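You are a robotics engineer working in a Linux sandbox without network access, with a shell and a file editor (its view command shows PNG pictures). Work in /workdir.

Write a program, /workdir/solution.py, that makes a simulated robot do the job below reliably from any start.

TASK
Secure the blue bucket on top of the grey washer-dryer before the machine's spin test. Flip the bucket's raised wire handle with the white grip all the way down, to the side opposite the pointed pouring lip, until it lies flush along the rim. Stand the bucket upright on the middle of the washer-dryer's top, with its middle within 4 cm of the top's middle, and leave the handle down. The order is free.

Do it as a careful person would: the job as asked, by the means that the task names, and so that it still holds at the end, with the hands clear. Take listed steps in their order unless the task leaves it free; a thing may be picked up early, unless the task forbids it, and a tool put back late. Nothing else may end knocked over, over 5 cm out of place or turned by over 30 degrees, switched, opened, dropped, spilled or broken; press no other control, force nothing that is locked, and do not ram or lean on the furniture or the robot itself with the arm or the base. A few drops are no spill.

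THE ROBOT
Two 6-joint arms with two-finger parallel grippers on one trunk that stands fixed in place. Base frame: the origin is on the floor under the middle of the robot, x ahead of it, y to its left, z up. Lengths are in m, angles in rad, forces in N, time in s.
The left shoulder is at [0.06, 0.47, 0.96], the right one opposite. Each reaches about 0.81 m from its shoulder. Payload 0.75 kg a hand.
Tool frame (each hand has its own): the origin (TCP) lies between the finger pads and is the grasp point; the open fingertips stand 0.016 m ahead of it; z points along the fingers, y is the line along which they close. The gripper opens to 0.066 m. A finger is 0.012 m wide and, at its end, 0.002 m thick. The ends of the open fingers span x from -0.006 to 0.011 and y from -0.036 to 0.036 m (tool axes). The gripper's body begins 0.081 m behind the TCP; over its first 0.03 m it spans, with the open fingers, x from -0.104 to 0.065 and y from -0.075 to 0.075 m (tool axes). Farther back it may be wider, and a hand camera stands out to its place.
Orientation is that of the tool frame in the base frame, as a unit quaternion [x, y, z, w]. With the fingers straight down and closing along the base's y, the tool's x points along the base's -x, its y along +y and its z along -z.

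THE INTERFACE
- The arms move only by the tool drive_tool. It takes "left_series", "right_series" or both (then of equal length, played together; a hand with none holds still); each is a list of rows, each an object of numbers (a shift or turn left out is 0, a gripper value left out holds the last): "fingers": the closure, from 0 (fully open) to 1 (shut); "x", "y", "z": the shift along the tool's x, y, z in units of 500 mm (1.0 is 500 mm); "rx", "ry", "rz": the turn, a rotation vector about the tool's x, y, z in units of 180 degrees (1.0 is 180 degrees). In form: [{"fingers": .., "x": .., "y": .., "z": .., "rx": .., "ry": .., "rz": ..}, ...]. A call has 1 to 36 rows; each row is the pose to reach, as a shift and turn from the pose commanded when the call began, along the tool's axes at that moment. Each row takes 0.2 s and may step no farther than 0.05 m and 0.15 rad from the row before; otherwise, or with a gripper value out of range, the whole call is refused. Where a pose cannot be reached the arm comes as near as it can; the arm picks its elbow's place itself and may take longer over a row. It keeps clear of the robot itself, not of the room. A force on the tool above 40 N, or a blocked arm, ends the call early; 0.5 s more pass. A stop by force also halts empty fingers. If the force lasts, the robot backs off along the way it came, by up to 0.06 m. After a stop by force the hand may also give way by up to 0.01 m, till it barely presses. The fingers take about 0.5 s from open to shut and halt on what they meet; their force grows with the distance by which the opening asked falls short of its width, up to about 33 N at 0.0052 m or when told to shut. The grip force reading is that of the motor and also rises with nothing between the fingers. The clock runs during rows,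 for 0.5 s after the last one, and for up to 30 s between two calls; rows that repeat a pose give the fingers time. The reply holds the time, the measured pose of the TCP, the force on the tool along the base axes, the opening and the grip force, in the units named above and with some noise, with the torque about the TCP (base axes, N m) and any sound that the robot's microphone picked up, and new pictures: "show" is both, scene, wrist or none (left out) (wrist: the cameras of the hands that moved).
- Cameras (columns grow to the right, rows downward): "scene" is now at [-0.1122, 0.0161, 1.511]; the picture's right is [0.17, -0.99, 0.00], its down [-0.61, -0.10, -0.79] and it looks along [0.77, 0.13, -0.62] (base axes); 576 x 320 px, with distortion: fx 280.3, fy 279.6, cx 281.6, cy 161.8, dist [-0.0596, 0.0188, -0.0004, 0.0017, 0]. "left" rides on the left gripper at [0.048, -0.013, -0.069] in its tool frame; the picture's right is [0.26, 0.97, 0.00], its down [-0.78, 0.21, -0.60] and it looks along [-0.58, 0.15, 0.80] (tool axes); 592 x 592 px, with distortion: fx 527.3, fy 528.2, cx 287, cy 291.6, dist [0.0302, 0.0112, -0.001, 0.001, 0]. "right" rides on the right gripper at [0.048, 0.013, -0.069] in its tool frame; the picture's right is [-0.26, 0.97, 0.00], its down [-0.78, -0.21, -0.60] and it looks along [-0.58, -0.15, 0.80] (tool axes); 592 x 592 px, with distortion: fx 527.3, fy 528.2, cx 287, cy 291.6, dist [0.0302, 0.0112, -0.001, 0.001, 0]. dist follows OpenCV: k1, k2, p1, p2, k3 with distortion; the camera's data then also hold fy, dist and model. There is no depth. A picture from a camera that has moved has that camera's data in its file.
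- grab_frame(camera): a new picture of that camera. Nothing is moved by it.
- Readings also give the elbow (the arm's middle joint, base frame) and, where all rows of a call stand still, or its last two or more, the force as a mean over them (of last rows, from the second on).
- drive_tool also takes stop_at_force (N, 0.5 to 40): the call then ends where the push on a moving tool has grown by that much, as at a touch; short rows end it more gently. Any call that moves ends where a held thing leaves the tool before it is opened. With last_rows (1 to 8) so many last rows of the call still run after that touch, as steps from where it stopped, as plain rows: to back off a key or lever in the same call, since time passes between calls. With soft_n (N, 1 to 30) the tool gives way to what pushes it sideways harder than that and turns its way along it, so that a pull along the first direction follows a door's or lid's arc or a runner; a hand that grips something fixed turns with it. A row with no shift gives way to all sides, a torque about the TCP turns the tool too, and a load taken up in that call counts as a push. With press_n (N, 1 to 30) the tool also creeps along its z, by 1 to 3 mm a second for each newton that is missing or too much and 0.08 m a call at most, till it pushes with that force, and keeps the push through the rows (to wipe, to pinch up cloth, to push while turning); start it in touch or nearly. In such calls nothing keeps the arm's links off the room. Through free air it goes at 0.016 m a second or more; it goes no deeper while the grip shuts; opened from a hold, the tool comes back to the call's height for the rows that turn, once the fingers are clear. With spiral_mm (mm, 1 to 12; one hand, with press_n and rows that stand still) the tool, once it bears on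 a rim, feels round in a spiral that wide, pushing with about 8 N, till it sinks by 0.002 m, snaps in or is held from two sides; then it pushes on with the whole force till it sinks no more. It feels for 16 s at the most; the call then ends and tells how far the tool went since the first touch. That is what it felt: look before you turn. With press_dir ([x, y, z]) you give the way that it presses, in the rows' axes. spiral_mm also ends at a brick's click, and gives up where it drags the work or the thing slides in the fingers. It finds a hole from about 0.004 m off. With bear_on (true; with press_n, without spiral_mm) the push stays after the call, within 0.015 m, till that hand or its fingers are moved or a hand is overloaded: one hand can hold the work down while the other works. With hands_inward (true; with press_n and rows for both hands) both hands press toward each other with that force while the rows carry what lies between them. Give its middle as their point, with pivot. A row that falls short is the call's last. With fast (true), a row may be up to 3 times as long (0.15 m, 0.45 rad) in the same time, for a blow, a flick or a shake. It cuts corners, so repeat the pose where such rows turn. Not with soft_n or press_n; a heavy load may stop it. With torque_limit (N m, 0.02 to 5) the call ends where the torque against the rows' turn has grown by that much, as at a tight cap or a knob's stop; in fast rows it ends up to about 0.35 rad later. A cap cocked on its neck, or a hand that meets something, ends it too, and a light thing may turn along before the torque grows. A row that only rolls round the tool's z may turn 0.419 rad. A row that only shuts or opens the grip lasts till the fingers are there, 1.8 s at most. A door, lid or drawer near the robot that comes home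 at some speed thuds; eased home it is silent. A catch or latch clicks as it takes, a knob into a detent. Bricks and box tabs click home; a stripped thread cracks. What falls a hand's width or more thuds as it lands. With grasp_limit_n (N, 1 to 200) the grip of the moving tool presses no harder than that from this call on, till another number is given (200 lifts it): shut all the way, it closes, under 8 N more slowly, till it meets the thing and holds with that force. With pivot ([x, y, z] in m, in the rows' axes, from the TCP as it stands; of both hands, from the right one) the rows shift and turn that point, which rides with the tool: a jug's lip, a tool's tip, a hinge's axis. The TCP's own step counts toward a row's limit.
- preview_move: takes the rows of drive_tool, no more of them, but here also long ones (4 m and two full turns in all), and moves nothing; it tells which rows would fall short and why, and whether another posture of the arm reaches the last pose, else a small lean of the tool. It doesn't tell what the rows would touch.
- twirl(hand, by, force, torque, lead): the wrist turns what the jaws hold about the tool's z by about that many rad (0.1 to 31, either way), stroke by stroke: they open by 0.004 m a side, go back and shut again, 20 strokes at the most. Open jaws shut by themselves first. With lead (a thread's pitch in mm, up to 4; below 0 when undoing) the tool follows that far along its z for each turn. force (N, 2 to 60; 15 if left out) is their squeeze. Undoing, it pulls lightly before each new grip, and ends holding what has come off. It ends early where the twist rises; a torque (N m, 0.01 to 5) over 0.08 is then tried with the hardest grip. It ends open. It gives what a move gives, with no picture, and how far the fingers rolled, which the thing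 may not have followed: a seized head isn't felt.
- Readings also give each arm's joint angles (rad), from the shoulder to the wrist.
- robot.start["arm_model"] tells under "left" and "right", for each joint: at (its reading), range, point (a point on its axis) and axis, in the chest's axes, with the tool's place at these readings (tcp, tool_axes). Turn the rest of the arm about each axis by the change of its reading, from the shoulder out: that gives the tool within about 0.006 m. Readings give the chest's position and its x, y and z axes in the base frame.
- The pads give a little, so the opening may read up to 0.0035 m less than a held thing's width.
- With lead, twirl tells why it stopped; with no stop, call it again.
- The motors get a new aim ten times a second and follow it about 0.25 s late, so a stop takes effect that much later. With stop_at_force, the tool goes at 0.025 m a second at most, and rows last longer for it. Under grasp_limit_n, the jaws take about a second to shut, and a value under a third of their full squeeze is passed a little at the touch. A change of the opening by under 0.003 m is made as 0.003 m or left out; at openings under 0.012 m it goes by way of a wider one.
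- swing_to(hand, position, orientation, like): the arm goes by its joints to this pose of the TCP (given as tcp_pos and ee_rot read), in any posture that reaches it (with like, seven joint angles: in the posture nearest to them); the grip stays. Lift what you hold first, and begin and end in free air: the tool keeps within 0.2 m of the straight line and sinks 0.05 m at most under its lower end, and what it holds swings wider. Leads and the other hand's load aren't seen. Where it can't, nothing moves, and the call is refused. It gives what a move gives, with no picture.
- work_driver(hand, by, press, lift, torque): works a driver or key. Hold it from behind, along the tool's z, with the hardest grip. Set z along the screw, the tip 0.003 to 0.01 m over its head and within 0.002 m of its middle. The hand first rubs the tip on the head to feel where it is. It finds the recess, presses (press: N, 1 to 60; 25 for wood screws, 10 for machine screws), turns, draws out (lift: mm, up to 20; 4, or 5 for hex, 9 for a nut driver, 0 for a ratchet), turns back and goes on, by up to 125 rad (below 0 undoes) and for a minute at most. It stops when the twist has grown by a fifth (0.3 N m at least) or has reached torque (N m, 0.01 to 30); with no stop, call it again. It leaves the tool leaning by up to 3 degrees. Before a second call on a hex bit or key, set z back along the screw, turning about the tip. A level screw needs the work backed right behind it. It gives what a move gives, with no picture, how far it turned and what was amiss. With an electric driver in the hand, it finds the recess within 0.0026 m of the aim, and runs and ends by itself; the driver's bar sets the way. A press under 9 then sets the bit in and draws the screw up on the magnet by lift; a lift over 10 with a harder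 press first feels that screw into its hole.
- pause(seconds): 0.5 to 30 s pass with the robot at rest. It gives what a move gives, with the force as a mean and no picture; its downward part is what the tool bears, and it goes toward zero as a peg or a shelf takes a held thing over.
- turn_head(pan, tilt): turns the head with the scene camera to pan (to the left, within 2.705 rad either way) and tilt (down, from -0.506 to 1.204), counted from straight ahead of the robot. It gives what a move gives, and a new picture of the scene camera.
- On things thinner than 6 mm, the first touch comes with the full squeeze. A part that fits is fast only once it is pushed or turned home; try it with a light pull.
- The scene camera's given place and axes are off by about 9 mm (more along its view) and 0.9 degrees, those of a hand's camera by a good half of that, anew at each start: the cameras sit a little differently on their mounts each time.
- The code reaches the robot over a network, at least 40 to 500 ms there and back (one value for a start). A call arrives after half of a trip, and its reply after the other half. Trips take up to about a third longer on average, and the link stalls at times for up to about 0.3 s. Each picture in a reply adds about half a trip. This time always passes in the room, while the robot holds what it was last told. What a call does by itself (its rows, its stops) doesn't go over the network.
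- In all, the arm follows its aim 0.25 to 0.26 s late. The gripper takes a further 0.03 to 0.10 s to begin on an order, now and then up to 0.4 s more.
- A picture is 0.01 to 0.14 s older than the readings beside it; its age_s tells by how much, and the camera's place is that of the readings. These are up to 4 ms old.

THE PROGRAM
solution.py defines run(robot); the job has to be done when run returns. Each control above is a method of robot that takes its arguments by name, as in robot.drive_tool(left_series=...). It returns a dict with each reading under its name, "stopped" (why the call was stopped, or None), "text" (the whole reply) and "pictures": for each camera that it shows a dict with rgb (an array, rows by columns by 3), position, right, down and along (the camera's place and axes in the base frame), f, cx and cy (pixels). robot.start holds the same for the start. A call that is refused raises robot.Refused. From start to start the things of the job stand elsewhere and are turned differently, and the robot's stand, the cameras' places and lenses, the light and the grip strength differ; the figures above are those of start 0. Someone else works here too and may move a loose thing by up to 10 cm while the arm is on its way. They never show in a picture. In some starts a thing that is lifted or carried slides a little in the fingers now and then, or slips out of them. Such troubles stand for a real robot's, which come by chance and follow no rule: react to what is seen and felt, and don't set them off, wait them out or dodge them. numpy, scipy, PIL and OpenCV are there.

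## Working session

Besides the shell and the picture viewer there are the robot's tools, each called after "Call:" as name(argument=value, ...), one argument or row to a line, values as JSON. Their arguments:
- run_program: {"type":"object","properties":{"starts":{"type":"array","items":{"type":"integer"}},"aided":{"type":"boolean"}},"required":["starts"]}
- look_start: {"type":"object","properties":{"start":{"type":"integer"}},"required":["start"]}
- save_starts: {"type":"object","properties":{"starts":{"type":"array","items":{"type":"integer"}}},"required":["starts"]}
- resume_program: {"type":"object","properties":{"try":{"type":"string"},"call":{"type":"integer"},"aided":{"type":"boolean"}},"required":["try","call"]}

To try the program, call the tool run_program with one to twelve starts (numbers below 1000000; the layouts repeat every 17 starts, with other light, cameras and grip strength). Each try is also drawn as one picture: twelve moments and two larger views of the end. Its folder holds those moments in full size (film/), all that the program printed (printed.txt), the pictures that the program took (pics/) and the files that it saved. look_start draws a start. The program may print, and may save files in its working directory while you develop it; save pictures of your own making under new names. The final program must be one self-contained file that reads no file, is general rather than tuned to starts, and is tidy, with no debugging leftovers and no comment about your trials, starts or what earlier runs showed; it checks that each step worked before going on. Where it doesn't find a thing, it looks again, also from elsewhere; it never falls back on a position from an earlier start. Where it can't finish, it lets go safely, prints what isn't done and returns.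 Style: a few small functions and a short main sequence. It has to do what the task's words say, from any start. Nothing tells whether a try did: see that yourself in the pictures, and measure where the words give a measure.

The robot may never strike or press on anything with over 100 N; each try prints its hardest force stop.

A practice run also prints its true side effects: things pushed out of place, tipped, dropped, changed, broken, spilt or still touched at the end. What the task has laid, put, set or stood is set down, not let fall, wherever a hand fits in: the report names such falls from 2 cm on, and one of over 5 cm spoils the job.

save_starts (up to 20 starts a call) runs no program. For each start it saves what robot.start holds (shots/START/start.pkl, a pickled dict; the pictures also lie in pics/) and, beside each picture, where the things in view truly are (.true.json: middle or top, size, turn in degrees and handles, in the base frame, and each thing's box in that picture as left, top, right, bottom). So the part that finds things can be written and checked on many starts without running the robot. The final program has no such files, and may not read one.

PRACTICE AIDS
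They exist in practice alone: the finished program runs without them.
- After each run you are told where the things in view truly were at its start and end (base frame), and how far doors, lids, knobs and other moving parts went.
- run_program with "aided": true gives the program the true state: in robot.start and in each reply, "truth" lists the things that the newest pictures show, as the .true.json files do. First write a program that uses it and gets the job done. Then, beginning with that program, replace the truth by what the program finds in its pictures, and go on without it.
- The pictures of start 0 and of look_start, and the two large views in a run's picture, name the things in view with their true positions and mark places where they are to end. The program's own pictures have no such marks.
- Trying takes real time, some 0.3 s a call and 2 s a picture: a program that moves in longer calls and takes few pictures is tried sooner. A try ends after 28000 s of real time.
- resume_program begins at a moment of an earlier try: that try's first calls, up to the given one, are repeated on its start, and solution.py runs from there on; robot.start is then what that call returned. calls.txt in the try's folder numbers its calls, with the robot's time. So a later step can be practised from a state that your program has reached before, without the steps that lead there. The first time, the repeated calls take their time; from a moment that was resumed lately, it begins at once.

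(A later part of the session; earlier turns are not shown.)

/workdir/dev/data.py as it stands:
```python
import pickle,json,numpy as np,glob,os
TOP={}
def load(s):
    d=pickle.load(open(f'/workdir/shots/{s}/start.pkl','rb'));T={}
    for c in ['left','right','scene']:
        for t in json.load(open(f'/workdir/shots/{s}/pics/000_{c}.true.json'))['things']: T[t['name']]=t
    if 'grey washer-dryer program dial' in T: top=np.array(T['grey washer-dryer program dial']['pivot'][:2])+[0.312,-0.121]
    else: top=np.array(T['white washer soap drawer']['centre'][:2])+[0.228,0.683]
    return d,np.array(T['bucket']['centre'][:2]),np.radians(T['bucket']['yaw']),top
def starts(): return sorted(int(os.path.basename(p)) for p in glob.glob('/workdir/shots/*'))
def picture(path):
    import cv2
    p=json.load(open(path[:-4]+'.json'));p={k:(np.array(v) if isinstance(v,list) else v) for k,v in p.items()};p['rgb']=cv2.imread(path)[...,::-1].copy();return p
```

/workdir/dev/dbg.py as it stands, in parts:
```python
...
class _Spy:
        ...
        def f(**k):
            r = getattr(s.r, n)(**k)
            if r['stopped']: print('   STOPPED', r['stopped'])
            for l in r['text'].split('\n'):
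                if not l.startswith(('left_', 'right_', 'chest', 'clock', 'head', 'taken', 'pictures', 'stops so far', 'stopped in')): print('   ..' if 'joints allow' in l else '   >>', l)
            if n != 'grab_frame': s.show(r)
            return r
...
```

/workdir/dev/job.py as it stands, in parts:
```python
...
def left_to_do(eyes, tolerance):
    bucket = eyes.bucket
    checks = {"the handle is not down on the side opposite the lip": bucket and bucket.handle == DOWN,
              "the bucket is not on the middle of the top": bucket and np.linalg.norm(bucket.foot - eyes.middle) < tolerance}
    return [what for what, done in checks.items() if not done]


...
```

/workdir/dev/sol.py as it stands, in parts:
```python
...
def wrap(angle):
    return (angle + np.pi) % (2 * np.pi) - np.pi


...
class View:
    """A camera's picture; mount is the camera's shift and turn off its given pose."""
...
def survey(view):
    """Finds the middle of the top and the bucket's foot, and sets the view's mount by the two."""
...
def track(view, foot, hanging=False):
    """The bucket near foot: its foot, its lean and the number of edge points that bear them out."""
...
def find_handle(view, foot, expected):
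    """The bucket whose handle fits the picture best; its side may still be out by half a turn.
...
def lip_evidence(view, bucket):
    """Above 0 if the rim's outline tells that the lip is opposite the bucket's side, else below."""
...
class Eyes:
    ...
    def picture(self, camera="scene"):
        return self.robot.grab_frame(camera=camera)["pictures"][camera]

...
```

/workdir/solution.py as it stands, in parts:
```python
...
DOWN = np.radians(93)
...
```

Call:
save_starts(
  starts=[500,501,502,503,504,505,506,507,508,509,510,511,512,513,514,515,516,517,518,519],
)

```text
shots/500: start.pkl, pics/000_scene.true.json, pics/000_right.true.json, pics/000_left.true.json
shots/501: start.pkl, pics/000_scene.true.json, pics/000_right.true.json, pics/000_left.true.json
shots/502: start.pkl, pics/000_scene.true.json, pics/000_right.true.json, pics/000_left.true.json
shots/503: start.pkl, pics/000_scene.true.json, pics/000_right.true.json, pics/000_left.true.json
shots/504: start.pkl, pics/000_scene.true.json, pics/000_right.true.json, pics/000_left.true.json
shots/505: start.pkl, pics/000_scene.true.json, pics/000_right.true.json, pics/000_left.true.json
shots/506: start.pkl, pics/000_scene.true.json, pics/000_right.true.json, pics/000_left.true.json
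shots/507: start.pkl, pics/000_scene.true.json, pics/000_right.true.json, pics/000_left.true.json
shots/508: start.pkl, pics/000_scene.true.json, pics/000_right.true.json, pics/000_left.true.json
shots/509: start.pkl, pics/000_scene.true.json, pics/000_right.true.json, pics/000_left.true.json
shots/510: start.pkl, pics/000_scene.true.json, pics/000_right.true.json, pics/000_left.true.json
shots/511: start.pkl, pics/000_scene.true.json, pics/000_right.true.json, pics/000_left.true.json
shots/512: start.pkl, pics/000_scene.true.json, pics/000_right.true.json, pics/000_left.true.json
shots/513: start.pkl, pics/000_scene.true.json, pics/000_right.true.json, pics/000_left.true.json
shots/514: start.pkl, pics/000_scene.true.json, pics/000_right.true.json, pics/000_left.true.json
shots/515: start.pkl, pics/000_scene.true.json, pics/000_right.true.json, pics/000_left.true.json
shots/516: start.pkl, pics/000_scene.true.json, pics/000_right.true.json, pics/000_left.true.json
shots/517: start.pkl, pics/000_scene.true.json, pics/000_right.true.json, pics/000_left.true.json
shots/518: start.pkl, pics/000_scene.true.json, pics/000_right.true.json, pics/000_left.true.json
shots/519: start.pkl, pics/000_scene.true.json, pics/000_right.true.json, pics/000_left.true.json
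```

Call:
save_starts(
  starts=[520,521,522,523,524,525,526,527,528,529,530,531,532,533,534,535,536,537,538,539],
)

```text
shots/520: start.pkl, pics/000_scene.true.json, pics/000_right.true.json, pics/000_left.true.json
shots/521: start.pkl, pics/000_scene.true.json, pics/000_right.true.json, pics/000_left.true.json
shots/522: start.pkl, pics/000_scene.true.json, pics/000_right.true.json, pics/000_left.true.json
shots/523: start.pkl, pics/000_scene.true.json, pics/000_right.true.json, pics/000_left.true.json
shots/524: start.pkl, pics/000_scene.true.json, pics/000_right.true.json, pics/000_left.true.json
shots/525: start.pkl, pics/000_scene.true.json, pics/000_right.true.json, pics/000_left.true.json
shots/526: start.pkl, pics/000_scene.true.json, pics/000_right.true.json, pics/000_left.true.json
shots/527: start.pkl, pics/000_scene.true.json, pics/000_right.true.json, pics/000_left.true.json
shots/528: start.pkl, pics/000_scene.true.json, pics/000_right.true.json, pics/000_left.true.json
shots/529: start.pkl, pics/000_scene.true.json, pics/000_right.true.json, pics/000_left.true.json
shots/530: start.pkl, pics/000_scene.true.json, pics/000_right.true.json, pics/000_left.true.json
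shots/531: start.pkl, pics/000_scene.true.json, pics/000_right.true.json, pics/000_left.true.json
shots/532: start.pkl, pics/000_scene.true.json, pics/000_right.true.json, pics/000_left.true.json
shots/533: start.pkl, pics/000_scene.true.json, pics/000_right.true.json, pics/000_left.true.json
shots/534: start.pkl, pics/000_scene.true.json, pics/000_right.true.json, pics/000_left.true.json
shots/535: start.pkl, pics/000_scene.true.json, pics/000_right.true.json, pics/000_left.true.json
shots/536: start.pkl, pics/000_scene.true.json, pics/000_right.true.json, pics/000_left.true.json
shots/537: start.pkl, pics/000_scene.true.json, pics/000_right.true.json, pics/000_left.true.json
shots/538: start.pkl, pics/000_scene.true.json, pics/000_right.true.json, pics/000_left.true.json
shots/539: start.pkl, pics/000_scene.true.json, pics/000_right.true.json, pics/000_left.true.json
```

Call:
save_starts(
  starts=[540,541,542,543,544,545,546,547,548,549,550,551,552,553,554,555,556,557,558,559],
)

```text
shots/540: start.pkl, pics/000_scene.true.json, pics/000_right.true.json, pics/000_left.true.json
shots/541: start.pkl, pics/000_scene.true.json, pics/000_right.true.json, pics/000_left.true.json
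shots/542: start.pkl, pics/000_scene.true.json, pics/000_right.true.json, pics/000_left.true.json
shots/543: start.pkl, pics/000_scene.true.json, pics/000_right.true.json, pics/000_left.true.json
shots/544: start.pkl, pics/000_scene.true.json, pics/000_right.true.json, pics/000_left.true.json
shots/545: start.pkl, pics/000_scene.true.json, pics/000_right.true.json, pics/000_left.true.json
shots/546: start.pkl, pics/000_scene.true.json, pics/000_right.true.json, pics/000_left.true.json
shots/547: start.pkl, pics/000_scene.true.json, pics/000_right.true.json, pics/000_left.true.json
shots/548: start.pkl, pics/000_scene.true.json, pics/000_right.true.json, pics/000_left.true.json
shots/549: start.pkl, pics/000_scene.true.json, pics/000_right.true.json, pics/000_left.true.json
shots/550: start.pkl, pics/000_scene.true.json, pics/000_right.true.json, pics/000_left.true.json
shots/551: start.pkl, pics/000_scene.true.json, pics/000_right.true.json, pics/000_left.true.json
shots/552: start.pkl, pics/000_scene.true.json, pics/000_right.true.json, pics/000_left.true.json
shots/553: start.pkl, pics/000_scene.true.json, pics/000_right.true.json, pics/000_left.true.json
shots/554: start.pkl, pics/000_scene.true.json, pics/000_right.true.json, pics/000_left.true.json
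shots/555: start.pkl, pics/000_scene.true.json, pics/000_right.true.json, pics/000_left.true.json
shots/556: start.pkl, pics/000_scene.true.json, pics/000_right.true.json, pics/000_left.true.json
shots/557: start.pkl, pics/000_scene.true.json, pics/000_right.true.json, pics/000_left.true.json
shots/558: start.pkl, pics/000_scene.true.json, pics/000_right.true.json, pics/000_left.true.json
shots/559: start.pkl, pics/000_scene.true.json, pics/000_right.true.json, pics/000_left.true.json
```

```bash
cd /workdir/dev && cat > tsee.py <<'EOF'
import sys,time,glob
from sol import *
from data import *
np.set_printoptions(precision=1,suppress=True,linewidth=200)
def one(a):
    s,path=a;_,c,yaw,top=load(s%17);t=time.process_time()
    v=View(picture(path),np.zeros(6))
    try: m,f=survey(v)
    except Failed as e: print(s,e);return np.full(12,np.nan)
    b=find_handle(v,f,None);e=lip_evidence(v,b);err=wrap(b.side-yaw+np.pi/2)
    if abs(err)>np.pi/2: err,e=wrap(err+np.pi),-e
    top=top-[0.013,0]
    return np.r_[s,(m[:2]-top)*1e3,(f[:2]-c)*1e3,(m[:2]-top-f[:2]+c)*1e3,np.degrees(err),np.degrees(b.handle),e,track(v,f)[2],time.process_time()-t]
if __name__=='__main__':
    from multiprocessing import Pool
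    S={s:f'/workdir/shots/{s}/pics/000_scene.png' for s in starts()}
    for d in glob.glob('/workdir/runs/0[12]*'): S.setdefault(int(d.split('start')[1].split('_')[0]),d+'/pics/000_scene.png')
    with Pool() as p: A=np.array(p.map(one,sorted(S.items())))
    print(len(A),'start top2 foot2 rel2 yaw handle lip sup t');print(np.array([f(A,0) for f in (np.nanmean,np.nanstd,np.nanmin,np.nanmax)]))
    print(A[(A[:,9]<4)|(abs(A[:,7])>7)|(np.hypot(A[:,5],A[:,6])>10)])
EOF
OMP_NUM_THREADS=1 python tsee.py
```

```text
153 start top2 foot2 rel2 yaw handle lip sup t
[[247.5  -3.5   1.8  -1.9   1.2  -1.6   0.6  -0.3   0.8  27.3 109.2   0.4]
 [230.    8.9   8.2   8.7   7.5   1.4   1.2   0.9   1.1  14.3   9.    0.1]
 [  0.  -38.  -24.9 -30.4 -25.1  -7.6  -2.9  -2.    0.    0.9  71.    0.3]
 [559.   21.6  22.8  22.   21.2   1.8   4.4   2.    4.   55.3 122.9   0.7]]
[[ 47.  -14.3   0.6 -12.3  -0.3  -2.    0.9  -2.    2.    3.6 109.4   0.5]
 [ 74.    1.8   6.7   3.8   6.8  -2.   -0.1   1.    2.    3.7 120.7   0.3]
 [540.   -6.8  -7.   -4.4  -7.   -2.3  -0.   -2.    2.    0.9 114.5   0.4]]
```

```bash
cd /workdir && sh dev/mk.sh final; cat dev/mk.sh; wc solution.py; sed -n 1,420p solution.py
```

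```text
cd /workdir/dev; cat see.py arm.py plan.py job.py > sol.py
if [ "$1" = final ]; then grep -v '# DEBUG' sol.py > ../solution.py; else cat sol.py dbg.py > ../solution.py; fi
python -c "import ast;ast.parse(open('/workdir/solution.py').read())"
  669  3954 31494 solution.py
"""Stands the blue bucket on the middle of the washer-dryer and flips its handle down."""
from collections import namedtuple
from contextlib import contextmanager, suppress
from itertools import product

import cv2
import numpy as np
from scipy.interpolate import interp1d
from scipy.ndimage import map_coordinates, uniform_filter1d
from scipy.spatial.transform import Rotation

UP = np.array([0.0, 0.0, 1.0])
AROUND = np.radians(np.arange(0, 360, 3))

# Sizes of the things (m). The bucket's heights count from its foot.
TOP_Z, TOP_HALF = 0.852, 0.2975
HEIGHT, FOOT_R, TAPER, RIM_R, BEAD_R = 0.268, 0.1005, 0.13, 0.131, 0.008
LIP_OUT, LIP_SPREAD = 0.01, 0.26
PIVOT_Z, WIRE_R, GRIP_HALF = 0.245, 0.145, 0.043
DOWN = np.radians(93)

# foot: middle of the base; side: heading opposite the lip; handle: its angle toward that side.
Bucket = namedtuple("Bucket", "foot side handle")


class Failed(Exception):
    """A step did not work out."""


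def unit(v):
    return v / np.linalg.norm(v, axis=-1, keepdims=True)


def heading(angle):
    return np.stack([np.cos(angle), np.sin(angle), np.zeros_like(angle)], -1)


def heading_of(vector):
    return np.arctan2(vector[..., 1], vector[..., 0])


def wrap(angle):
    return (angle + np.pi) % (2 * np.pi) - np.pi


def rotation(vector):
    return Rotation.from_rotvec(vector).as_matrix()


def handle_points(bucket, arc):
    """Points of the handle, arc (rad) along it from the middle of the grip."""
    out = heading(bucket.side) * np.sin(bucket.handle) + UP * np.cos(bucket.handle)
    along = WIRE_R * np.sin(arc)
    rise = np.where(np.abs(along) < GRIP_HALF, WIRE_R, WIRE_R * np.cos(arc))
    return (bucket.foot + PIVOT_Z * UP + np.multiply.outer(rise, out)
            + np.multiply.outer(along, heading(bucket.side + np.pi / 2)))


# ---------------------------------------------------------------- seeing

class View:
    """A camera's picture; mount is the camera's shift and turn off its given pose."""

    def __init__(self, picture, mount):
        self.picture, self.mount = picture, mount
        self.eye = np.array(picture["position"])
        self.axes = np.array([picture[name] for name in ("right", "down", "along")])
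        self.rgb = cv2.GaussianBlur(np.asarray(picture["rgb"], np.float32), (0, 0), 0.7)
        red, _, blue = cv2.split(self.rgb)
        self.grey = self.rgb.mean(axis=2)
        self.blueness = (blue - red) / (blue + red + 20)

    def project(self, points):
        local = (points - self.eye) @ self.axes.T - self.mount[:3]
        local = local @ rotation(self.mount[3:])
        x, y = local[..., 0] / local[..., 2], local[..., 1] / local[..., 2]
        lens = self.picture
        k1, k2, p1, p2, k3 = lens["dist"]
        r2 = x * x + y * y
        gain = 1 + r2 * (k1 + r2 * (k2 + r2 * k3))
        u = x * gain + 2 * p1 * x * y + p2 * (r2 + 2 * x * x)
        v = y * gain + 2 * p2 * x * y + p1 * (r2 + 2 * y * y)
        return np.stack([lens["cx"] + lens["f"] * u, lens["cy"] + lens["fy"] * v], -1)


def halved(picture):
    lens = {name: picture[name] / 2 for name in ("f", "fy", "cx", "cy")}
    return {**picture, **lens, "rgb": cv2.pyrDown(np.asarray(picture["rgb"], np.float32))}


def sample(image, pixels):
    return map_coordinates(image, [pixels[..., 1], pixels[..., 0]], order=1, mode="nearest")


def bucket_outline(eye, foot, lean=(0.0, 0.0), lip=None):
    """Points where the bucket's outline may run as seen from eye, and their outward normals."""
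    bump = 0 * AROUND if lip is None else LIP_OUT * np.exp(-(wrap(AROUND - lip) / LIP_SPREAD) ** 2)
    tilt = rotation([*lean, 0.0])
    eye = (eye - foot) @ tilt
    rim = heading(AROUND) * (RIM_R + bump)[:, None] + (HEIGHT - BEAD_R) * UP
    rim_out = unit(np.cross(heading(AROUND + np.pi / 2), eye - rim))
    facing = heading_of(eye)
    span = np.arccos(np.clip((FOOT_R + TAPER * eye[2]) / np.hypot(*eye[:2]), -1, 1))
    flank = heading(facing + np.repeat([-span, span], 16))
    height = np.tile(np.linspace(0.02, 0.17, 16), 2)[:, None]
    wall = flank * (FOOT_R + TAPER * height) + height * UP
    base = FOOT_R * heading(facing + span * np.linspace(-0.9, 0.9, 24))
    base_out = unit(np.cross(np.cross(UP, base), eye - base))
    points = np.vstack([rim + BEAD_R * rim_out, wall, base])
    return foot + points @ tilt.T, np.vstack([rim_out, flank - TAPER * UP, base_out]) @ tilt.T


def top_outline(eye, x, y, yaw):
    """Points on the edges of the square top, and their outward normals as seen from eye."""
    out = heading(yaw + np.repeat(np.arange(4), 24) * np.pi / 2)
    along = np.cross(UP, out)
    points = [x, y, TOP_Z] + TOP_HALF * (out + np.tile(np.linspace(-0.94, 0.94, 24), 4)[:, None] * along)
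    return points, unit(np.cross(along, eye - points))


def find_edges(view, outline, reach, blue):
    """The edge of a blue or a light thing within reach (px) of each point: pixel, normal, found."""
    points, normals = outline
    pixels = view.project(points)
    out = unit(view.project(points + 0.001 * normals) - pixels)
    steps = np.arange(-reach - 2.5, reach + 2.6, 0.5)
    line = pixels[:, None] + out[:, None] * steps[:, None]
    grey, blueness = sample(view.grey, line), sample(view.blueness, line)
    slope = np.gradient(grey, axis=1) * (1 if blue else -1)
    before, here, after = slope[:, 4:-6], slope[:, 5:-5], slope[:, 6:-4]
    fitting = ((blueness[:, :-10] > 0.17) == blue) & (blueness[:, 10:] < 0.17)
    peak = here * (fitting & (here >= before) & (here > after) & (here > 1.0))
    rows, first = np.arange(len(points)), np.argmax(peak >= 0.3 * peak.max(1, keepdims=True), axis=1)
    fine = 0.25 * (after - before) / np.maximum(2 * here - before - after, 1e-6)
    offset = steps[5:-5][first] + np.clip(fine[rows, first], -0.5, 0.5)
    return pixels + out * offset[:, None], out, peak[rows, first] > 0


def fit_outlines(view, model, guess, spread, reaches):
    """Fits model(x), a list of (outline, is blue), to the picture's edges.

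    Returns x and, for each outline, how many of its points then lie on an edge."""
    x, spread = np.array(guess, float), np.array(spread)

    def misfits(values):
        return [np.where(found, ((view.project(outline[0]) - pixels) * out).sum(1), 1e3)
                for (outline, _), (pixels, out, found) in zip(model(values), edges)]

    for reach in reaches:
        edges = [find_edges(view, outline, reach, blue) for outline, blue in model(x)]
        for _ in range(3):
            error = np.concatenate(misfits(x))
            slopes = np.array([np.concatenate(misfits(x + nudge)) - error
                               for nudge in 1e-3 * np.diag(spread)]) / 1e-3
            weighted = slopes / (1 + (5 * error / reach) ** 2)
            x += spread * np.linalg.solve(weighted @ slopes.T + np.eye(len(x)),
                                          (guess - x) / spread - weighted @ error)
    return x, [np.exp(-(error / 0.7) ** 2).sum() for error in misfits(x)]


def rough_foot(view):
    """Where the largest blue patch would stand on the top."""
    mask = cv2.morphologyEx(np.uint8(view.blueness > 0.25), cv2.MORPH_CLOSE, np.ones((5, 5), np.uint8))
    count, _, stats, middles = cv2.connectedComponentsWithStats(mask)
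    if count < 2 or stats[1:, cv2.CC_STAT_AREA].max() < 1500:
        raise Failed("the bucket is not in sight")
    u, v = middles[1 + stats[1:, cv2.CC_STAT_AREA].argmax()]
    lens = view.picture
    ray = np.array([u - lens["cx"], v - lens["cy"], lens["f"]]) @ view.axes
    waist = 0.62 * HEIGHT
    return view.eye + ray * (TOP_Z + waist - view.eye[2]) / ray[2] - waist * UP


def rough_top(view, foot):
    """The light square of the top's size round the bucket's foot: x, y, yaw."""
    size = 60
    ticks = np.arange(-size, size + 1) * 2 * TOP_HALF / size
    best = (-np.inf,)
    for yaw in np.radians(np.arange(-45, 45, 3)):
        grid = foot + ticks[:, None, None] * heading(yaw) + ticks[:, None] * heading(yaw + np.pi / 2)
        pixels = view.project(grid)
        plan = np.where(sample(view.blueness, pixels) > 0.25, np.nan, np.log(sample(view.rgb[..., 2], pixels) + 10))
        scores = []
        for image in (plan, plan.T):
            step = np.nan_to_num(np.clip(np.gradient(image, axis=0), -0.08, 0.08))
            line = uniform_filter1d(step, size, axis=1)[:, size // 2:-size // 2]
            scores.append(line[:-size] - line[size:])
        score = scores[0] + scores[1].T
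        row, column = np.unravel_index(score.argmax(), score.shape)
        best = max(best, (score.max(), *grid[row + size // 2, column + size // 2, :2], yaw))
    return best[1:]


def survey(view):
    """Finds the middle of the top and the bucket's foot, and sets the view's mount by the two."""
    foot = rough_foot(view)

    def model(x):
        view.mount = x[:6]
        return [(top_outline(view.eye, *x[6:9]), False),
                (bucket_outline(view.eye, np.r_[x[9:], TOP_Z]), True)]

    guess = np.r_[np.zeros(6), rough_top(view, foot), foot[:2]]
    x, support = fit_outlines(view, model, guess, [0.005] * 3 + [0.01] * 3 + [0.1] * 5, (12, 8, 5, 3, 3))
    if min(support) < 30:
        raise Failed("the washer-dryer's top is not in sight")
    return np.r_[x[6:8], TOP_Z], np.r_[x[9:], TOP_Z]


def align(view, foot):
    """Sets the view's mount by the bucket at foot; gives the number of edge points that bear it out."""
    def model(x):
        view.mount = x
        return [(bucket_outline(view.eye, foot), True)]

    return fit_outlines(view, model, np.zeros(6), [0.01] * 3 + [0.06] * 3, (36, 24, 12, 6, 4, 3))[1][0]


def track(view, foot, hanging=False):
    """The bucket near foot: its foot, its lean and the number of edge points that bear them out."""
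    def model(x):
        return [(bucket_outline(view.eye, x[:3], x[3:]), True)]

    spread = [0.05, 0.05] + ([0.015, 0.06, 0.06] if hanging else [0.0005, 0.003, 0.003])
    x, (support,) = fit_outlines(view, model, np.r_[foot, 0, 0], spread, (16, 8, 4, 3))
    return x[:3], np.r_[x[3:], 0.0], support


def find_rim(view, foot):
    """How far the stretch of rim in a close view lies from where it should, and the points that tell so."""
    def model(x):
        return [([part[in_view] for part in bucket_outline(view.eye, foot + x)], True)]

    rim = bucket_outline(view.eye, foot)[0][:len(AROUND)]
    in_view = np.flatnonzero(unit(rim - view.eye) @ view.axes[2] > 0.8)
    shift, (support,) = fit_outlines(view, model, np.zeros(3), [0.015, 0.015, 0.003], (48, 24, 12, 6, 4, 3))
    return shift, support


def handle_evidence(view, bucket, maps):
    """How well a light grip and a thin wire show where this bucket's handle would be."""
    arc = np.radians(np.arange(-87, 88, 3))
    points = handle_points(bucket, arc)
    sight = points + unit(view.eye - points) * np.linspace(0, 0.3, 31)[:, None, None] - bucket.foot
    hidden = ((sight[..., 2] < HEIGHT + 0.003) & (np.hypot(sight[..., 0], sight[..., 1]) < RIM_R + 0.008)).any(0)
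    pixels = view.project(points)
    on_grip = np.abs(WIRE_R * np.sin(arc)) < GRIP_HALF
    return np.where(on_grip, 2 * sample(maps[0], pixels), sample(maps[1], pixels))[~hidden].sum()


def find_handle(view, foot, expected):
    """The bucket whose handle fits the picture best; its side may still be out by half a turn.

    A lowered handle may hide behind the rim: then the expected bucket, if any, gives the side."""
    def stands_out(image, operation, size):
        return cv2.morphologyEx(image, operation, cv2.getStructuringElement(cv2.MORPH_ELLIPSE, (size, size)))

    def likelihood(bucket):
        familiar = np.exp(-(wrap(bucket.side - expected.side) / 0.3) ** 2) if expected else 0.0
        return handle_evidence(view, bucket, maps) + 8 * familiar

    light = np.log(view.rgb.min(axis=2) + 20)
    grip = stands_out(light, cv2.MORPH_TOPHAT, 17)
    wire = np.maximum(stands_out(light, cv2.MORPH_TOPHAT, 5), stands_out(light, cv2.MORPH_BLACKHAT, 5))
    maps = [cv2.GaussianBlur(np.minimum(m / 0.2, 1), (0, 0), 0.8) - 0.45 for m in (grip, wire)]
    options = [Bucket(foot, side, handle) for side in np.radians(np.arange(0, 360, 2))
               for handle in (*np.radians([0, 2, 4, 6, 8, 10]), DOWN)]
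    return max(options, key=likelihood)


def lip_evidence(view, bucket):
    """Above 0 if the rim's outline tells that the lip is opposite the bucket's side, else below."""
    facing = heading_of(view.eye - bucket.foot)
    wire = view.project(handle_points(bucket, np.radians(np.arange(-100, 100))))
    plain = bucket_outline(view.eye, bucket.foot)
    edge, out, found = find_edges(view, plain, 7, True)
    clear = np.linalg.norm(edge[:, None] - wire, axis=2).min(1) > 3.5
    use = np.flatnonzero((found & clear)[:len(AROUND)] & (np.cos(AROUND - facing) < 0.4))
    smooth = np.c_[np.ones(len(use)), heading(AROUND[use])[:, :2]]
    costs = []
    for lip in (bucket.side, bucket.side + np.pi):
        error = ((edge - view.project(bucket_outline(view.eye, bucket.foot, lip=lip)[0])) * out).sum(1)[use]
        for _ in range(5):
            weight = 1 / np.hypot(error, 0.4)
            error -= smooth @ np.linalg.lstsq(smooth * weight[:, None], error * weight, rcond=None)[0]
        costs.append(np.log1p(np.minimum(error ** 2, 4) / 0.4 ** 2).sum())
    return costs[0] - costs[1]


# ---------------------------------------------------------------- arms

# Links (m) and the bend of the upper arm. Joints: yaw, shoulder, elbow, roll, wrist, spin.
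UPPER_ARM, FOREARM, HAND, BEND = 0.3059, 0.3, 0.2, 0.196
LOWEST = np.array([-2.4, -1.5, 0.42, -2.5, 0.25, -3.0])
HIGHEST = np.array([2.4, 1.15, 2.6, 2.5, 2.1, 3.0])
SPARE = np.array([0.2, 0.2, 0.5, 0.2, 0.25, 0.1])
# A joint comes to rest SAG beyond its command, and FRICTION short of it in its way of travel.
SAG = np.array([0.0, 0.017, 0.006, 0.0, 0.004, 0.0])
FRICTION = np.array([0.0025, 0.02, 0.008, 0.003, 0.004, 0.002])
# Boxes round the open hand in the tool frame: rails, camera, housing, wrist, roots of the fingers.
HAND_BOXES = np.array([[[-0.028, -0.075, -0.11], [0.02, 0.075, -0.081]],
                       [[0.02, -0.022, -0.1], [0.065, 0.022, -0.076]],
                       [[-0.12, -0.025, -0.145], [-0.03, 0.025, -0.098]],
                       [[-0.04, -0.035, -0.24], [0.03, 0.035, -0.11]],
                       [[-0.028, 0.038, -0.081], [0.024, 0.064, -0.035]],
                       [[-0.028, -0.064, -0.081], [0.024, -0.038, -0.035]]])
RAISED, PEEK = [-0.2, 1.25], [-0.6, 1.4, 0.0, 0.95]
OPEN, SHUT = 0, 1


def pose(position, axes):
    """Poses as 4 x 4 matrices."""
    result = np.zeros(np.broadcast_shapes(np.shape(position)[:-1], np.shape(axes)[:-2]) + (4, 4))
    result[..., :3, :3], result[..., :3, 3], result[..., 3, 3] = axes, position, 1
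    return result


def pointing(position, z, y):
    """The tool at position with its fingers along z, closing as near as can be along y."""
    x = unit(np.cross(y, z))
    return pose(position, np.column_stack([x, np.cross(unit(z), x), unit(z)]))


def moved(tool, shift, turn=(0.0, 0.0, 0.0), about=None):
    """The way of a tool that is shifted while it turns, by a rotation vector, about a point."""
    about = tool[:3, 3] if about is None else about
    share = np.linspace(0, 1, 9)[:, None]
    turns = rotation(share * turn)
    return pose(about + share * shift + turns @ (tool[:3, 3] - about), turns @ tool[:3, :3])


def backed_off(tool, distance):
    return moved(tool, -distance * tool[:3, 2])


def resampled(path, lengths):
    """The path, whose pieces have these lengths, in even steps no longer than 1."""
    done = np.r_[0, np.cumsum(lengths + 1e-9)]
    return interp1d(done, path, axis=0)(np.linspace(0, done[-1], int(done[-1]) + 2))


class Arm:
    """One arm, moved along joint paths with an allowance for its joints' friction."""

    def __init__(self, robot, name):
        self.robot, self.name, self.reply = robot, name, robot.start
        self.outward = 1 if name == "left" else -1
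        self.shoulder = np.array([0.06, 0.47 * self.outward, 0.96])
        self.travel = np.zeros(6)

    @property
    def tool(self):
        axes = Rotation.from_quat(self.reply[self.name + "_ee_rot"]).as_matrix()
        return pose(self.reply[self.name + "_tcp_pos"], axes)

    @property
    def holding(self):
        return 0.0015 < self.reply[self.name + "_grip_width"] < 0.05

    def forward(self, joints):
        yaw, shoulder, elbow = joints[..., 0], joints[..., 1], joints[..., 2]
        upper = Rotation.from_euler("ZY", np.stack([yaw, shoulder + BEND], -1)).as_matrix()
        fore = Rotation.from_euler("ZY", np.stack([yaw, shoulder + elbow], -1)).as_matrix()
        axes = fore @ Rotation.from_euler("ZYZ", joints[..., 3:]).as_matrix()
        return pose(self.shoulder + (UPPER_ARM * upper + FOREARM * fore + HAND * axes)[..., 2], axes)

    def joints(self, tool):
        wrist = tool[..., :3, 3] - HAND * tool[..., :3, 2] - self.shoulder
        span = np.linalg.norm(wrist, axis=-1)
        yaw = heading_of(wrist)
        stretch = (span ** 2 - UPPER_ARM ** 2 - FOREARM ** 2) / (2 * UPPER_ARM * FOREARM)
        bend = np.arccos(np.clip(stretch, -1, 0.98))
        lean = np.arccos(wrist[..., 2] / span) - np.arctan2(FOREARM * np.sin(bend), UPPER_ARM + FOREARM * np.cos(bend))
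        m = Rotation.from_euler("YZ", -np.stack([lean + bend, yaw], -1)).as_matrix() @ tool[..., :3, :3]
        return np.stack([yaw, lean - BEND, bend + BEND, heading_of(m[..., 2]),
                         np.arccos(np.clip(m[..., 2, 2], -1, 1)), np.arctan2(m[..., 2, 1], -m[..., 2, 0])], -1)

    def ease(self, way):
        """1 if all joints have room to spare along a way, below 0 if it is out of reach."""
        joints = self.joints(way)
        return min(1.0, (np.minimum(joints - LOWEST, HIGHEST - joints) / SPARE).min())

    def drive(self, rows, **options):
        self.reply = self.robot.drive_tool(**{self.name + "_series": rows}, **options)
        if self.reply["stopped"]:
            self.travel = SAG / FRICTION
            raise Failed(f"the {self.name} arm was stopped: {self.reply['stopped']}")

    def with_friction(self, path):
        """The joint commands under which the arm truly goes along this finely cut path."""
        commands, turned_at = [], path[0].copy()
        for joints in path:
            change = joints - turned_at
            moving = (np.abs(change) > 0.003) | (change * self.travel > 0)
            self.travel[moving], turned_at[moving] = np.sign(change[moving]), joints[moving]
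            commands.append(joints - SAG + FRICTION * self.travel)
        return np.array(commands)

    def follow_joints(self, path, step=0.035):
        """Goes through these joint angles, at most step (m) a row."""
        path = np.vstack([self.joints(self.tool), np.clip(path, LOWEST - 0.03, HIGHEST + 0.03)])
        commands = self.with_friction(resampled(path, np.full(len(path) - 1, 30)))
        shifts = np.linalg.norm(np.diff(self.forward(commands)[:, :3, 3], axis=0), axis=1)
        turns = np.abs(np.diff(commands, axis=0)).sum(axis=1)
        aims = self.forward(resampled(commands, np.maximum(shifts / step, turns / 0.14)))
        aims = np.vstack([aims, aims[-1:]])
        for first in range(0, len(aims) - 1, 36):
            steps = np.linalg.inv(aims[first]) @ aims[first + 1:first + 37]
            values = np.c_[steps[:, :3, 3] / 0.5, Rotation.from_matrix(steps[:, :3, :3]).as_rotvec() / np.pi]
            self.drive([dict(zip(("x", "y", "z", "rx", "ry", "rz"), row)) for row in values.tolist()])

    def follow(self, way, step=0.012):
        self.follow_joints(np.unwrap(np.vstack([self.joints(self.tool), self.joints(way)]), axis=0), step)

    def grip(self, closure):
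        self.drive([{"fingers": closure}] * 2)

    def transit(self, end):
        """Goes to these joint angles by rising, swinging round and sinking."""
        now = self.joints(self.tool)
```

```bash
cd /workdir && sed -n 420,670p solution.py; python -m pyflakes solution.py 2>&1 | head; awk 'length>120' solution.py
```

```text
        now = self.joints(self.tool)
        self.follow_joints([np.r_[now[0], RAISED, now[3:]], np.r_[end[0], RAISED, end[3:]], end])

    def carry(self, way):
        if not self.holding:
            raise Failed("the rim is not between the fingers")
        self.follow(way, 0.007)

    def set_down(self, height):
        """Lowers what the hand holds, if anything, till the tool is at this height, and lets go."""
        for _ in range(8):
            if self.tool[2, 3] > height + 0.003:
                with suppress(Failed):
                    self.carry(moved(self.tool, (height - 0.004 - self.tool[2, 3]) * UP))
        self.grip(OPEN)

    @contextmanager
    def at_work(self, closure, retreat=0.0):
        """Readies the fingers; whatever happens then, the hand backs off and parks out of the way."""
        self.grip(closure)
        try:
            yield
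        finally:
            with suppress(Failed):
                self.follow(backed_off(self.tool, retreat))
            self.transit(np.r_[0.3 * self.outward, RAISED, 0.0, 0.6, 0.0])
# ---------------------------------------------------------------- planning

STAND_OFF, POKE, RUN_UP, FOLLOW_THROUGH = 0.11, 0.025, 0.04, 0.055
PINCH_DEPTH, HOVER, LIFT, GAP = 0.024, 0.075, 0.02, 0.014
# A loaded elbow that is straighter than this brings the force reading near its limit.
LOADED_ELBOW = 1.12


def clearance(tools, bucket):
    """The least distance from the hand's body, at these poses, to the handle and the rim."""
    rim = bucket.foot + HEIGHT * UP + (RIM_R + BEAD_R) * heading(AROUND[::2])
    points = np.vstack([rim, handle_points(bucket, np.linspace(-1.6, 1.6, 33))])
    local = ((points - tools[:, None, :3, 3]) @ tools[:, :3, :3])[:, :, None]
    return np.linalg.norm(local - np.clip(local, HAND_BOXES[:, 0], HAND_BOXES[:, 1]), axis=-1).min()


def sweeps(bucket):
    """Ways of the shut fingers that cross the handle from the lip's side, each with its merit."""
    ahead, pivot = heading(bucket.side), bucket.foot + PIVOT_Z * UP
    for arc, bearing, pitch in product(*map(np.radians, ([0, 12, -12, 30, -30, 45, -45], range(-90, 91, 15), [10, 20, 30, 40]))):
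        touch = handle_points(bucket._replace(handle=0.0), arc)
        z = heading(bucket.side + bearing) * np.cos(pitch) - UP * np.sin(pitch)
        crossing = z @ unit(pivot - touch)
        run_up = RUN_UP + 0.04 * z @ ahead
        for roll in np.radians([0, 45, -45, 90, -90]) if crossing > 0.45 else []:
            tool = pointing(touch + POKE * z - run_up * ahead, z, rotation(roll * z) @ np.cross(UP, z))
            yield moved(tool, (run_up + FOLLOW_THROUGH) * ahead), 2 * min(crossing, 0.7) - abs(arc) - 0.2 * abs(roll)


def plan_flip(arms, bucket):
    plans = []
    for arm, (way, merit) in product(arms, sweeps(bucket)):
        entry = backed_off(way[0], STAND_OFF)
        ease = arm.ease(np.vstack([entry, way, backed_off(way[-1], STAND_OFF)]))
        if ease > 0:
            room = min(clearance(entry, bucket),
                       *(clearance(way[-3:], bucket._replace(handle=angle)) for angle in (0.6, 0.9, 1.2, 1.5)))
            if room > 0.015:
                plans.append((merit + 2 * ease + 40 * min(room, 0.035), arm, way))
    if not plans:
        raise Failed("no arm can reach the handle")
    return max(plans, key=lambda plan: plan[0])[1:]


def pinches(bucket):
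    """Poses that pinch the rim, each with its merit: best is a plain stretch and a level carry."""
    for bearing, lean, slant, sign in product(range(45, 316, 10), (16, 22), (0, 15, -15, 30, -30, 42, -42), (1, -1)):
        off_lip = abs(bearing - 180)
        wired, on_lip, by_ear = off_lip > 80, off_lip < 20, np.exp(-((off_lip - 90) / 20) ** 2)
        out = heading(bucket.side + np.radians(bearing))
        along = np.cross(UP, out)
        down = rotation(np.radians(lean + abs(slant) / 10) * along) @ -UP
        across = np.cross(down, along)
        point = bucket.foot + (RIM_R + (0.008 if wired or on_lip else 0.002)) * out + (HEIGHT - BEAD_R) * UP
        tool = pointing(point + PINCH_DEPTH * down, rotation(np.radians(slant) * across) @ down, sign * across)
        yield tool, -1.5 * wired - 0.7 * on_lip - 7 * by_ear - lean / 7 - (slant / 35) ** 2


def plan_carry(arms, bucket, goal):
    """The best arm, pinch, shift and turn that take the bucket to the goal, or else toward it."""
    options = [(arm, tool, merit + 40 * min(room, 0.025), ease)
               for arm, (tool, merit) in product(arms, pinches(bucket))
               if (ease := arm.ease(backed_off(tool, HOVER))) > 0 and (room := clearance(tool[None], bucket)) > 0.012]
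    for shift in np.outer((1, 0.85, 0.6, 0.3), goal - bucket.foot):
        plans = []
        for (arm, tool, merit, ease), turn in product(options, np.radians(range(-60, 61, 15))):
            way = moved(tool, shift, turn * UP, bucket.foot)
            margin = min(ease, arm.ease(np.vstack([way, backed_off(way[-1], HOVER)])))
            if margin > 0:
                strain = max(0.0, LOADED_ELBOW - arm.joints(way)[:, 2].min())
                plans.append((merit + 3 * margin - 12 * strain - 0.7 * abs(turn), arm, tool, shift, turn))
        if plans:
            return max(plans, key=lambda plan: plan[0])[1:]
    raise Failed("no arm can reach the rim")


# ---------------------------------------------------------------- the job

class Eyes:
    """Keeps the middle of the top and the bucket as they were last seen."""

    def __init__(self, robot):
        self.robot, self.mount, self.middle, self.bucket = robot, np.zeros(6), None, None
        self.certainty = 0.0

    def picture(self, camera="scene"):
        return self.robot.grab_frame(camera=camera)["pictures"][camera]

    def look(self):
        """Finds the top and the bucket anew, turning the head if they are not in sight."""
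        for pan in (None, 0.2, 0.7, -0.3):
            if pan is not None:
                self.robot.turn_head(pan=pan, tilt=0.65)
            view = View(self.picture(), np.zeros(6))
            try:
                self.middle, foot = survey(view)
            except Failed:
                continue
            self.mount = view.mount
            return self.orient(view, find_handle(view, foot, self.bucket))
        raise Failed("the bucket on the washer-dryer is not in sight")

    def orient(self, view, bucket):
        """Settles at which end the lip is, by this view and by what was seen before."""
        known = self.certainty * np.cos(bucket.side - self.bucket.side) if self.bucket else 0.0
        seen = lip_evidence(view, bucket)
        if known + seen < 0:
            bucket = Bucket(bucket.foot, bucket.side + np.pi, -bucket.handle)
        self.bucket, self.certainty = bucket, min(abs(known + seen), max(abs(known), abs(seen)))
        return bucket

    def peek(self, arm):
        """Takes a closer look at the lip, from above, with the camera of a hand."""
        arm.transit(np.r_[heading_of(self.bucket.foot - arm.shoulder), PEEK, -2.88 * arm.outward])
        bucket = self.look()
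        view = View(halved(self.picture(arm.name)), np.zeros(6))
        support = align(view, bucket.foot)
        if support > 30:
            self.orient(view, bucket)

    def check_unmoved(self):
        foot, _, support = track(View(self.picture(), self.mount), self.bucket.foot)
        if support < 25 or np.linalg.norm(foot - self.bucket.foot) > 0.012:
            raise Failed("the bucket has been moved")

    def rim_offset(self, arm):
        """The shift across the open fingers that puts them astride the rim, by the hand's camera."""
        shift, support = find_rim(View(halved(halved(self.picture(arm.name))), np.zeros(6)), self.bucket.foot)
        across = arm.tool[:3, 1]
        return across * np.clip(shift @ across, -0.04, 0.04) * (support > 6)

    def hanging(self, foot, side):
        """The foot and the lean of the bucket, which should hang near foot, turned to this side."""
        foot, lean, support = track(View(self.picture(), self.mount), foot, hanging=True)
        if support < 25:
            raise Failed("the bucket does not hang where it should")
        self.bucket = self.bucket._replace(foot=foot, side=side)
        return foot, lean


def approach(arm, eyes, tool, distance, astride_rim=False):
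    """Brings the tool in along its fingers, making sure on the way that the bucket stays put."""
    entry = backed_off(tool, distance)[::-1]
    arm.transit(arm.joints(entry[0]))
    eyes.check_unmoved()
    arm.follow(entry[:3])
    eyes.check_unmoved()
    if astride_rim:
        entry[:, :3, 3] += eyes.rim_offset(arm)
    arm.follow(entry[2:])
    eyes.check_unmoved()


def flip_handle(arms, eyes):
    """Tips the handle away from the lip with the shut fingers."""
    for arm in sorted(arms, key=lambda arm: abs(unit(eyes.bucket.foot - arm.shoulder) @ heading(eyes.bucket.side))):
        if eyes.certainty < 20:
            with arm.at_work(OPEN):
                eyes.peek(arm)
    arm, way = plan_flip(arms, eyes.bucket)
    with arm.at_work(SHUT, STAND_OFF):
        approach(arm, eyes, way[0], STAND_OFF)
        arm.follow(way)


def level_way(arm, foot, lean, goal, bearing):
    """The way that takes the hanging bucket's foot to goal, with the hand at this bearing from it.

    A marked lean is righted on the way, as far as the arm's reach allows."""
    turn = wrap(bearing - heading_of((arm.tool[:3, 3] - foot) @ rotation(lean)))
    tilt = np.linalg.norm(lean)
    for share in np.array([1.0, 0.5, 0.0]) * (1 - 0.04 / max(tilt, 0.04)):
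        way = moved(arm.tool, goal - foot + (1 - share) * tilt * FOOT_R * UP, turn * UP - share * lean, foot)
        if arm.joints(way[-1])[2] > LOADED_ELBOW - 0.15:
            break
    return way


def move_bucket(arms, eyes):
    """Carries the bucket by its rim, just above the top, and sets it down in the middle."""
    start = eyes.bucket
    arm, pinch, shift, turn = plan_carry(arms, start, eyes.middle)
    with arm.at_work(OPEN, HOVER):
        approach(arm, eyes, pinch, HOVER, astride_rim=True)
        bearing, rest_height = heading_of(arm.tool[:3, 3] - start.foot), arm.tool[2, 3]
        try:
            arm.grip(SHUT)
            arm.carry(moved(arm.tool, LIFT * UP))
            foot, lean = eyes.hanging(start.foot + GAP * UP, start.side)
            for share in (0, 0.5, 1, 1):
                aim = start.foot + share * shift + GAP * UP
                arm.carry(level_way(arm, foot, lean, aim, bearing + share * turn))
                foot, lean = eyes.hanging(aim, start.side + share * turn)
                rest_height = arm.tool[2, 3] - (foot[2] - TOP_Z)
        finally:
            arm.set_down(rest_height)


def left_to_do(eyes, tolerance):
    bucket = eyes.bucket
    checks = {"the handle is not down on the side opposite the lip": bucket and bucket.handle == DOWN,
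              "the bucket is not on the middle of the top": bucket and np.linalg.norm(bucket.foot - eyes.middle) < tolerance}
    return [what for what, done in checks.items() if not done]


def next_step(eyes):
    bucket = eyes.look()
    if abs(bucket.handle) < DOWN:
        return flip_handle
    return move_bucket if np.linalg.norm(bucket.foot - eyes.middle) > 0.02 else None


def run(robot):
    arms, eyes = [Arm(robot, "left"), Arm(robot, "right")], Eyes(robot)
    for steps_left in range(10, -1, -1):
        try:
            step = next_step(eyes)
            if not (step and steps_left):
                break
            step(arms, eyes)
        except (Failed, robot.Refused) as trouble:
            print("Trouble:", trouble)
    for what in left_to_do(eyes, 0.04):
        print("Not done:", what)
python3.13: No module named pyflakes
    for arc, bearing, pitch in product(*map(np.radians, ([0, 12, -12, 30, -30, 45, -45], range(-90, 91, 15), [10, 20, 30, 40]))):
              "the bucket is not on the middle of the top": bucket and np.linalg.norm(bucket.foot - eyes.middle) < tolerance}
```

```bash
cd /workdir/dev && python - <<'E'
import re
p=open('plan.py').read()
old='''    for arc, bearing, pitch in product(*map(np.radians, ([0, 12, -12, 30, -30, 45, -45], range(-90, 91, 15), [10, 20, 30, 40]))):
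'''
new='''    arcs = np.radians([0, 12, -12, 30, -30, 45, -45])
    for arc, bearing, pitch in product(arcs, np.radians(range(-90, 91, 15)), np.radians([10, 20, 30, 40])):
'''
assert old in p
p=p.replace(old,new)
if not p.startswith('\n\n'): p='\n\n'+p.lstrip('\n')
open('plan.py','w').write(p)
j=open('job.py').read()
old=j[j.index('def left_to_do'):j.index('def next_step')]
new='''def left_to_do(eyes):
    if not eyes.bucket or eyes.bucket.handle != DOWN:
        yield "the handle is not down on the side opposite the lip"
    if not eyes.bucket or np.linalg.norm(eyes.bucket.foot - eyes.middle) > 0.04:
        yield "the bucket is not on the middle of the top"


'''
j=j.replace(old,new).replace('left_to_do(eyes, 0.04)','left_to_do(eyes)')
open('job.py','w').write(j)
E
sh mk.sh final; cd ..; awk 'length>120' solution.py; tail -32 solution.py
python - <<'E'
import ast,re,collections
src=open('/workdir/solution.py').read()
t=ast.parse(src)
names=set()
for n in ast.walk(t):
    if isinstance(n,(ast.FunctionDef,ast.ClassDef)): names.add(n.name)
    if isinstance(n,ast.Name) and isinstance(n.ctx,ast.Store): names.add(n.id)
    if isinstance(n,ast.alias): names.add(n.asname or n.name)
    if isinstance(n,ast.arg): names.add(n.arg)
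for n in sorted(names):
    if len(re.findall(r'\b'+re.escape(n)+r'\b',src))<2: print('once',n)
E
```

```text
                foot, lean = eyes.hanging(aim, start.side + share * turn)
                rest_height = arm.tool[2, 3] - (foot[2] - TOP_Z)
        finally:
            arm.set_down(rest_height)


def left_to_do(eyes):
    if not eyes.bucket or eyes.bucket.handle != DOWN:
        yield "the handle is not down on the side opposite the lip"
    if not eyes.bucket or np.linalg.norm(eyes.bucket.foot - eyes.middle) > 0.04:
        yield "the bucket is not on the middle of the top"


def next_step(eyes):
    bucket = eyes.look()
    if abs(bucket.handle) < DOWN:
        return flip_handle
    return move_bucket if np.linalg.norm(bucket.foot - eyes.middle) > 0.02 else None


def run(robot):
    arms, eyes = [Arm(robot, "left"), Arm(robot, "right")], Eyes(robot)
    for steps_left in range(10, -1, -1):
        try:
            step = next_step(eyes)
            if not (step and steps_left):
                break
            step(arms, eyes)
        except (Failed, robot.Refused) as trouble:
            print("Trouble:", trouble)
    for what in left_to_do(eyes):
        print("Not done:", what)
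```

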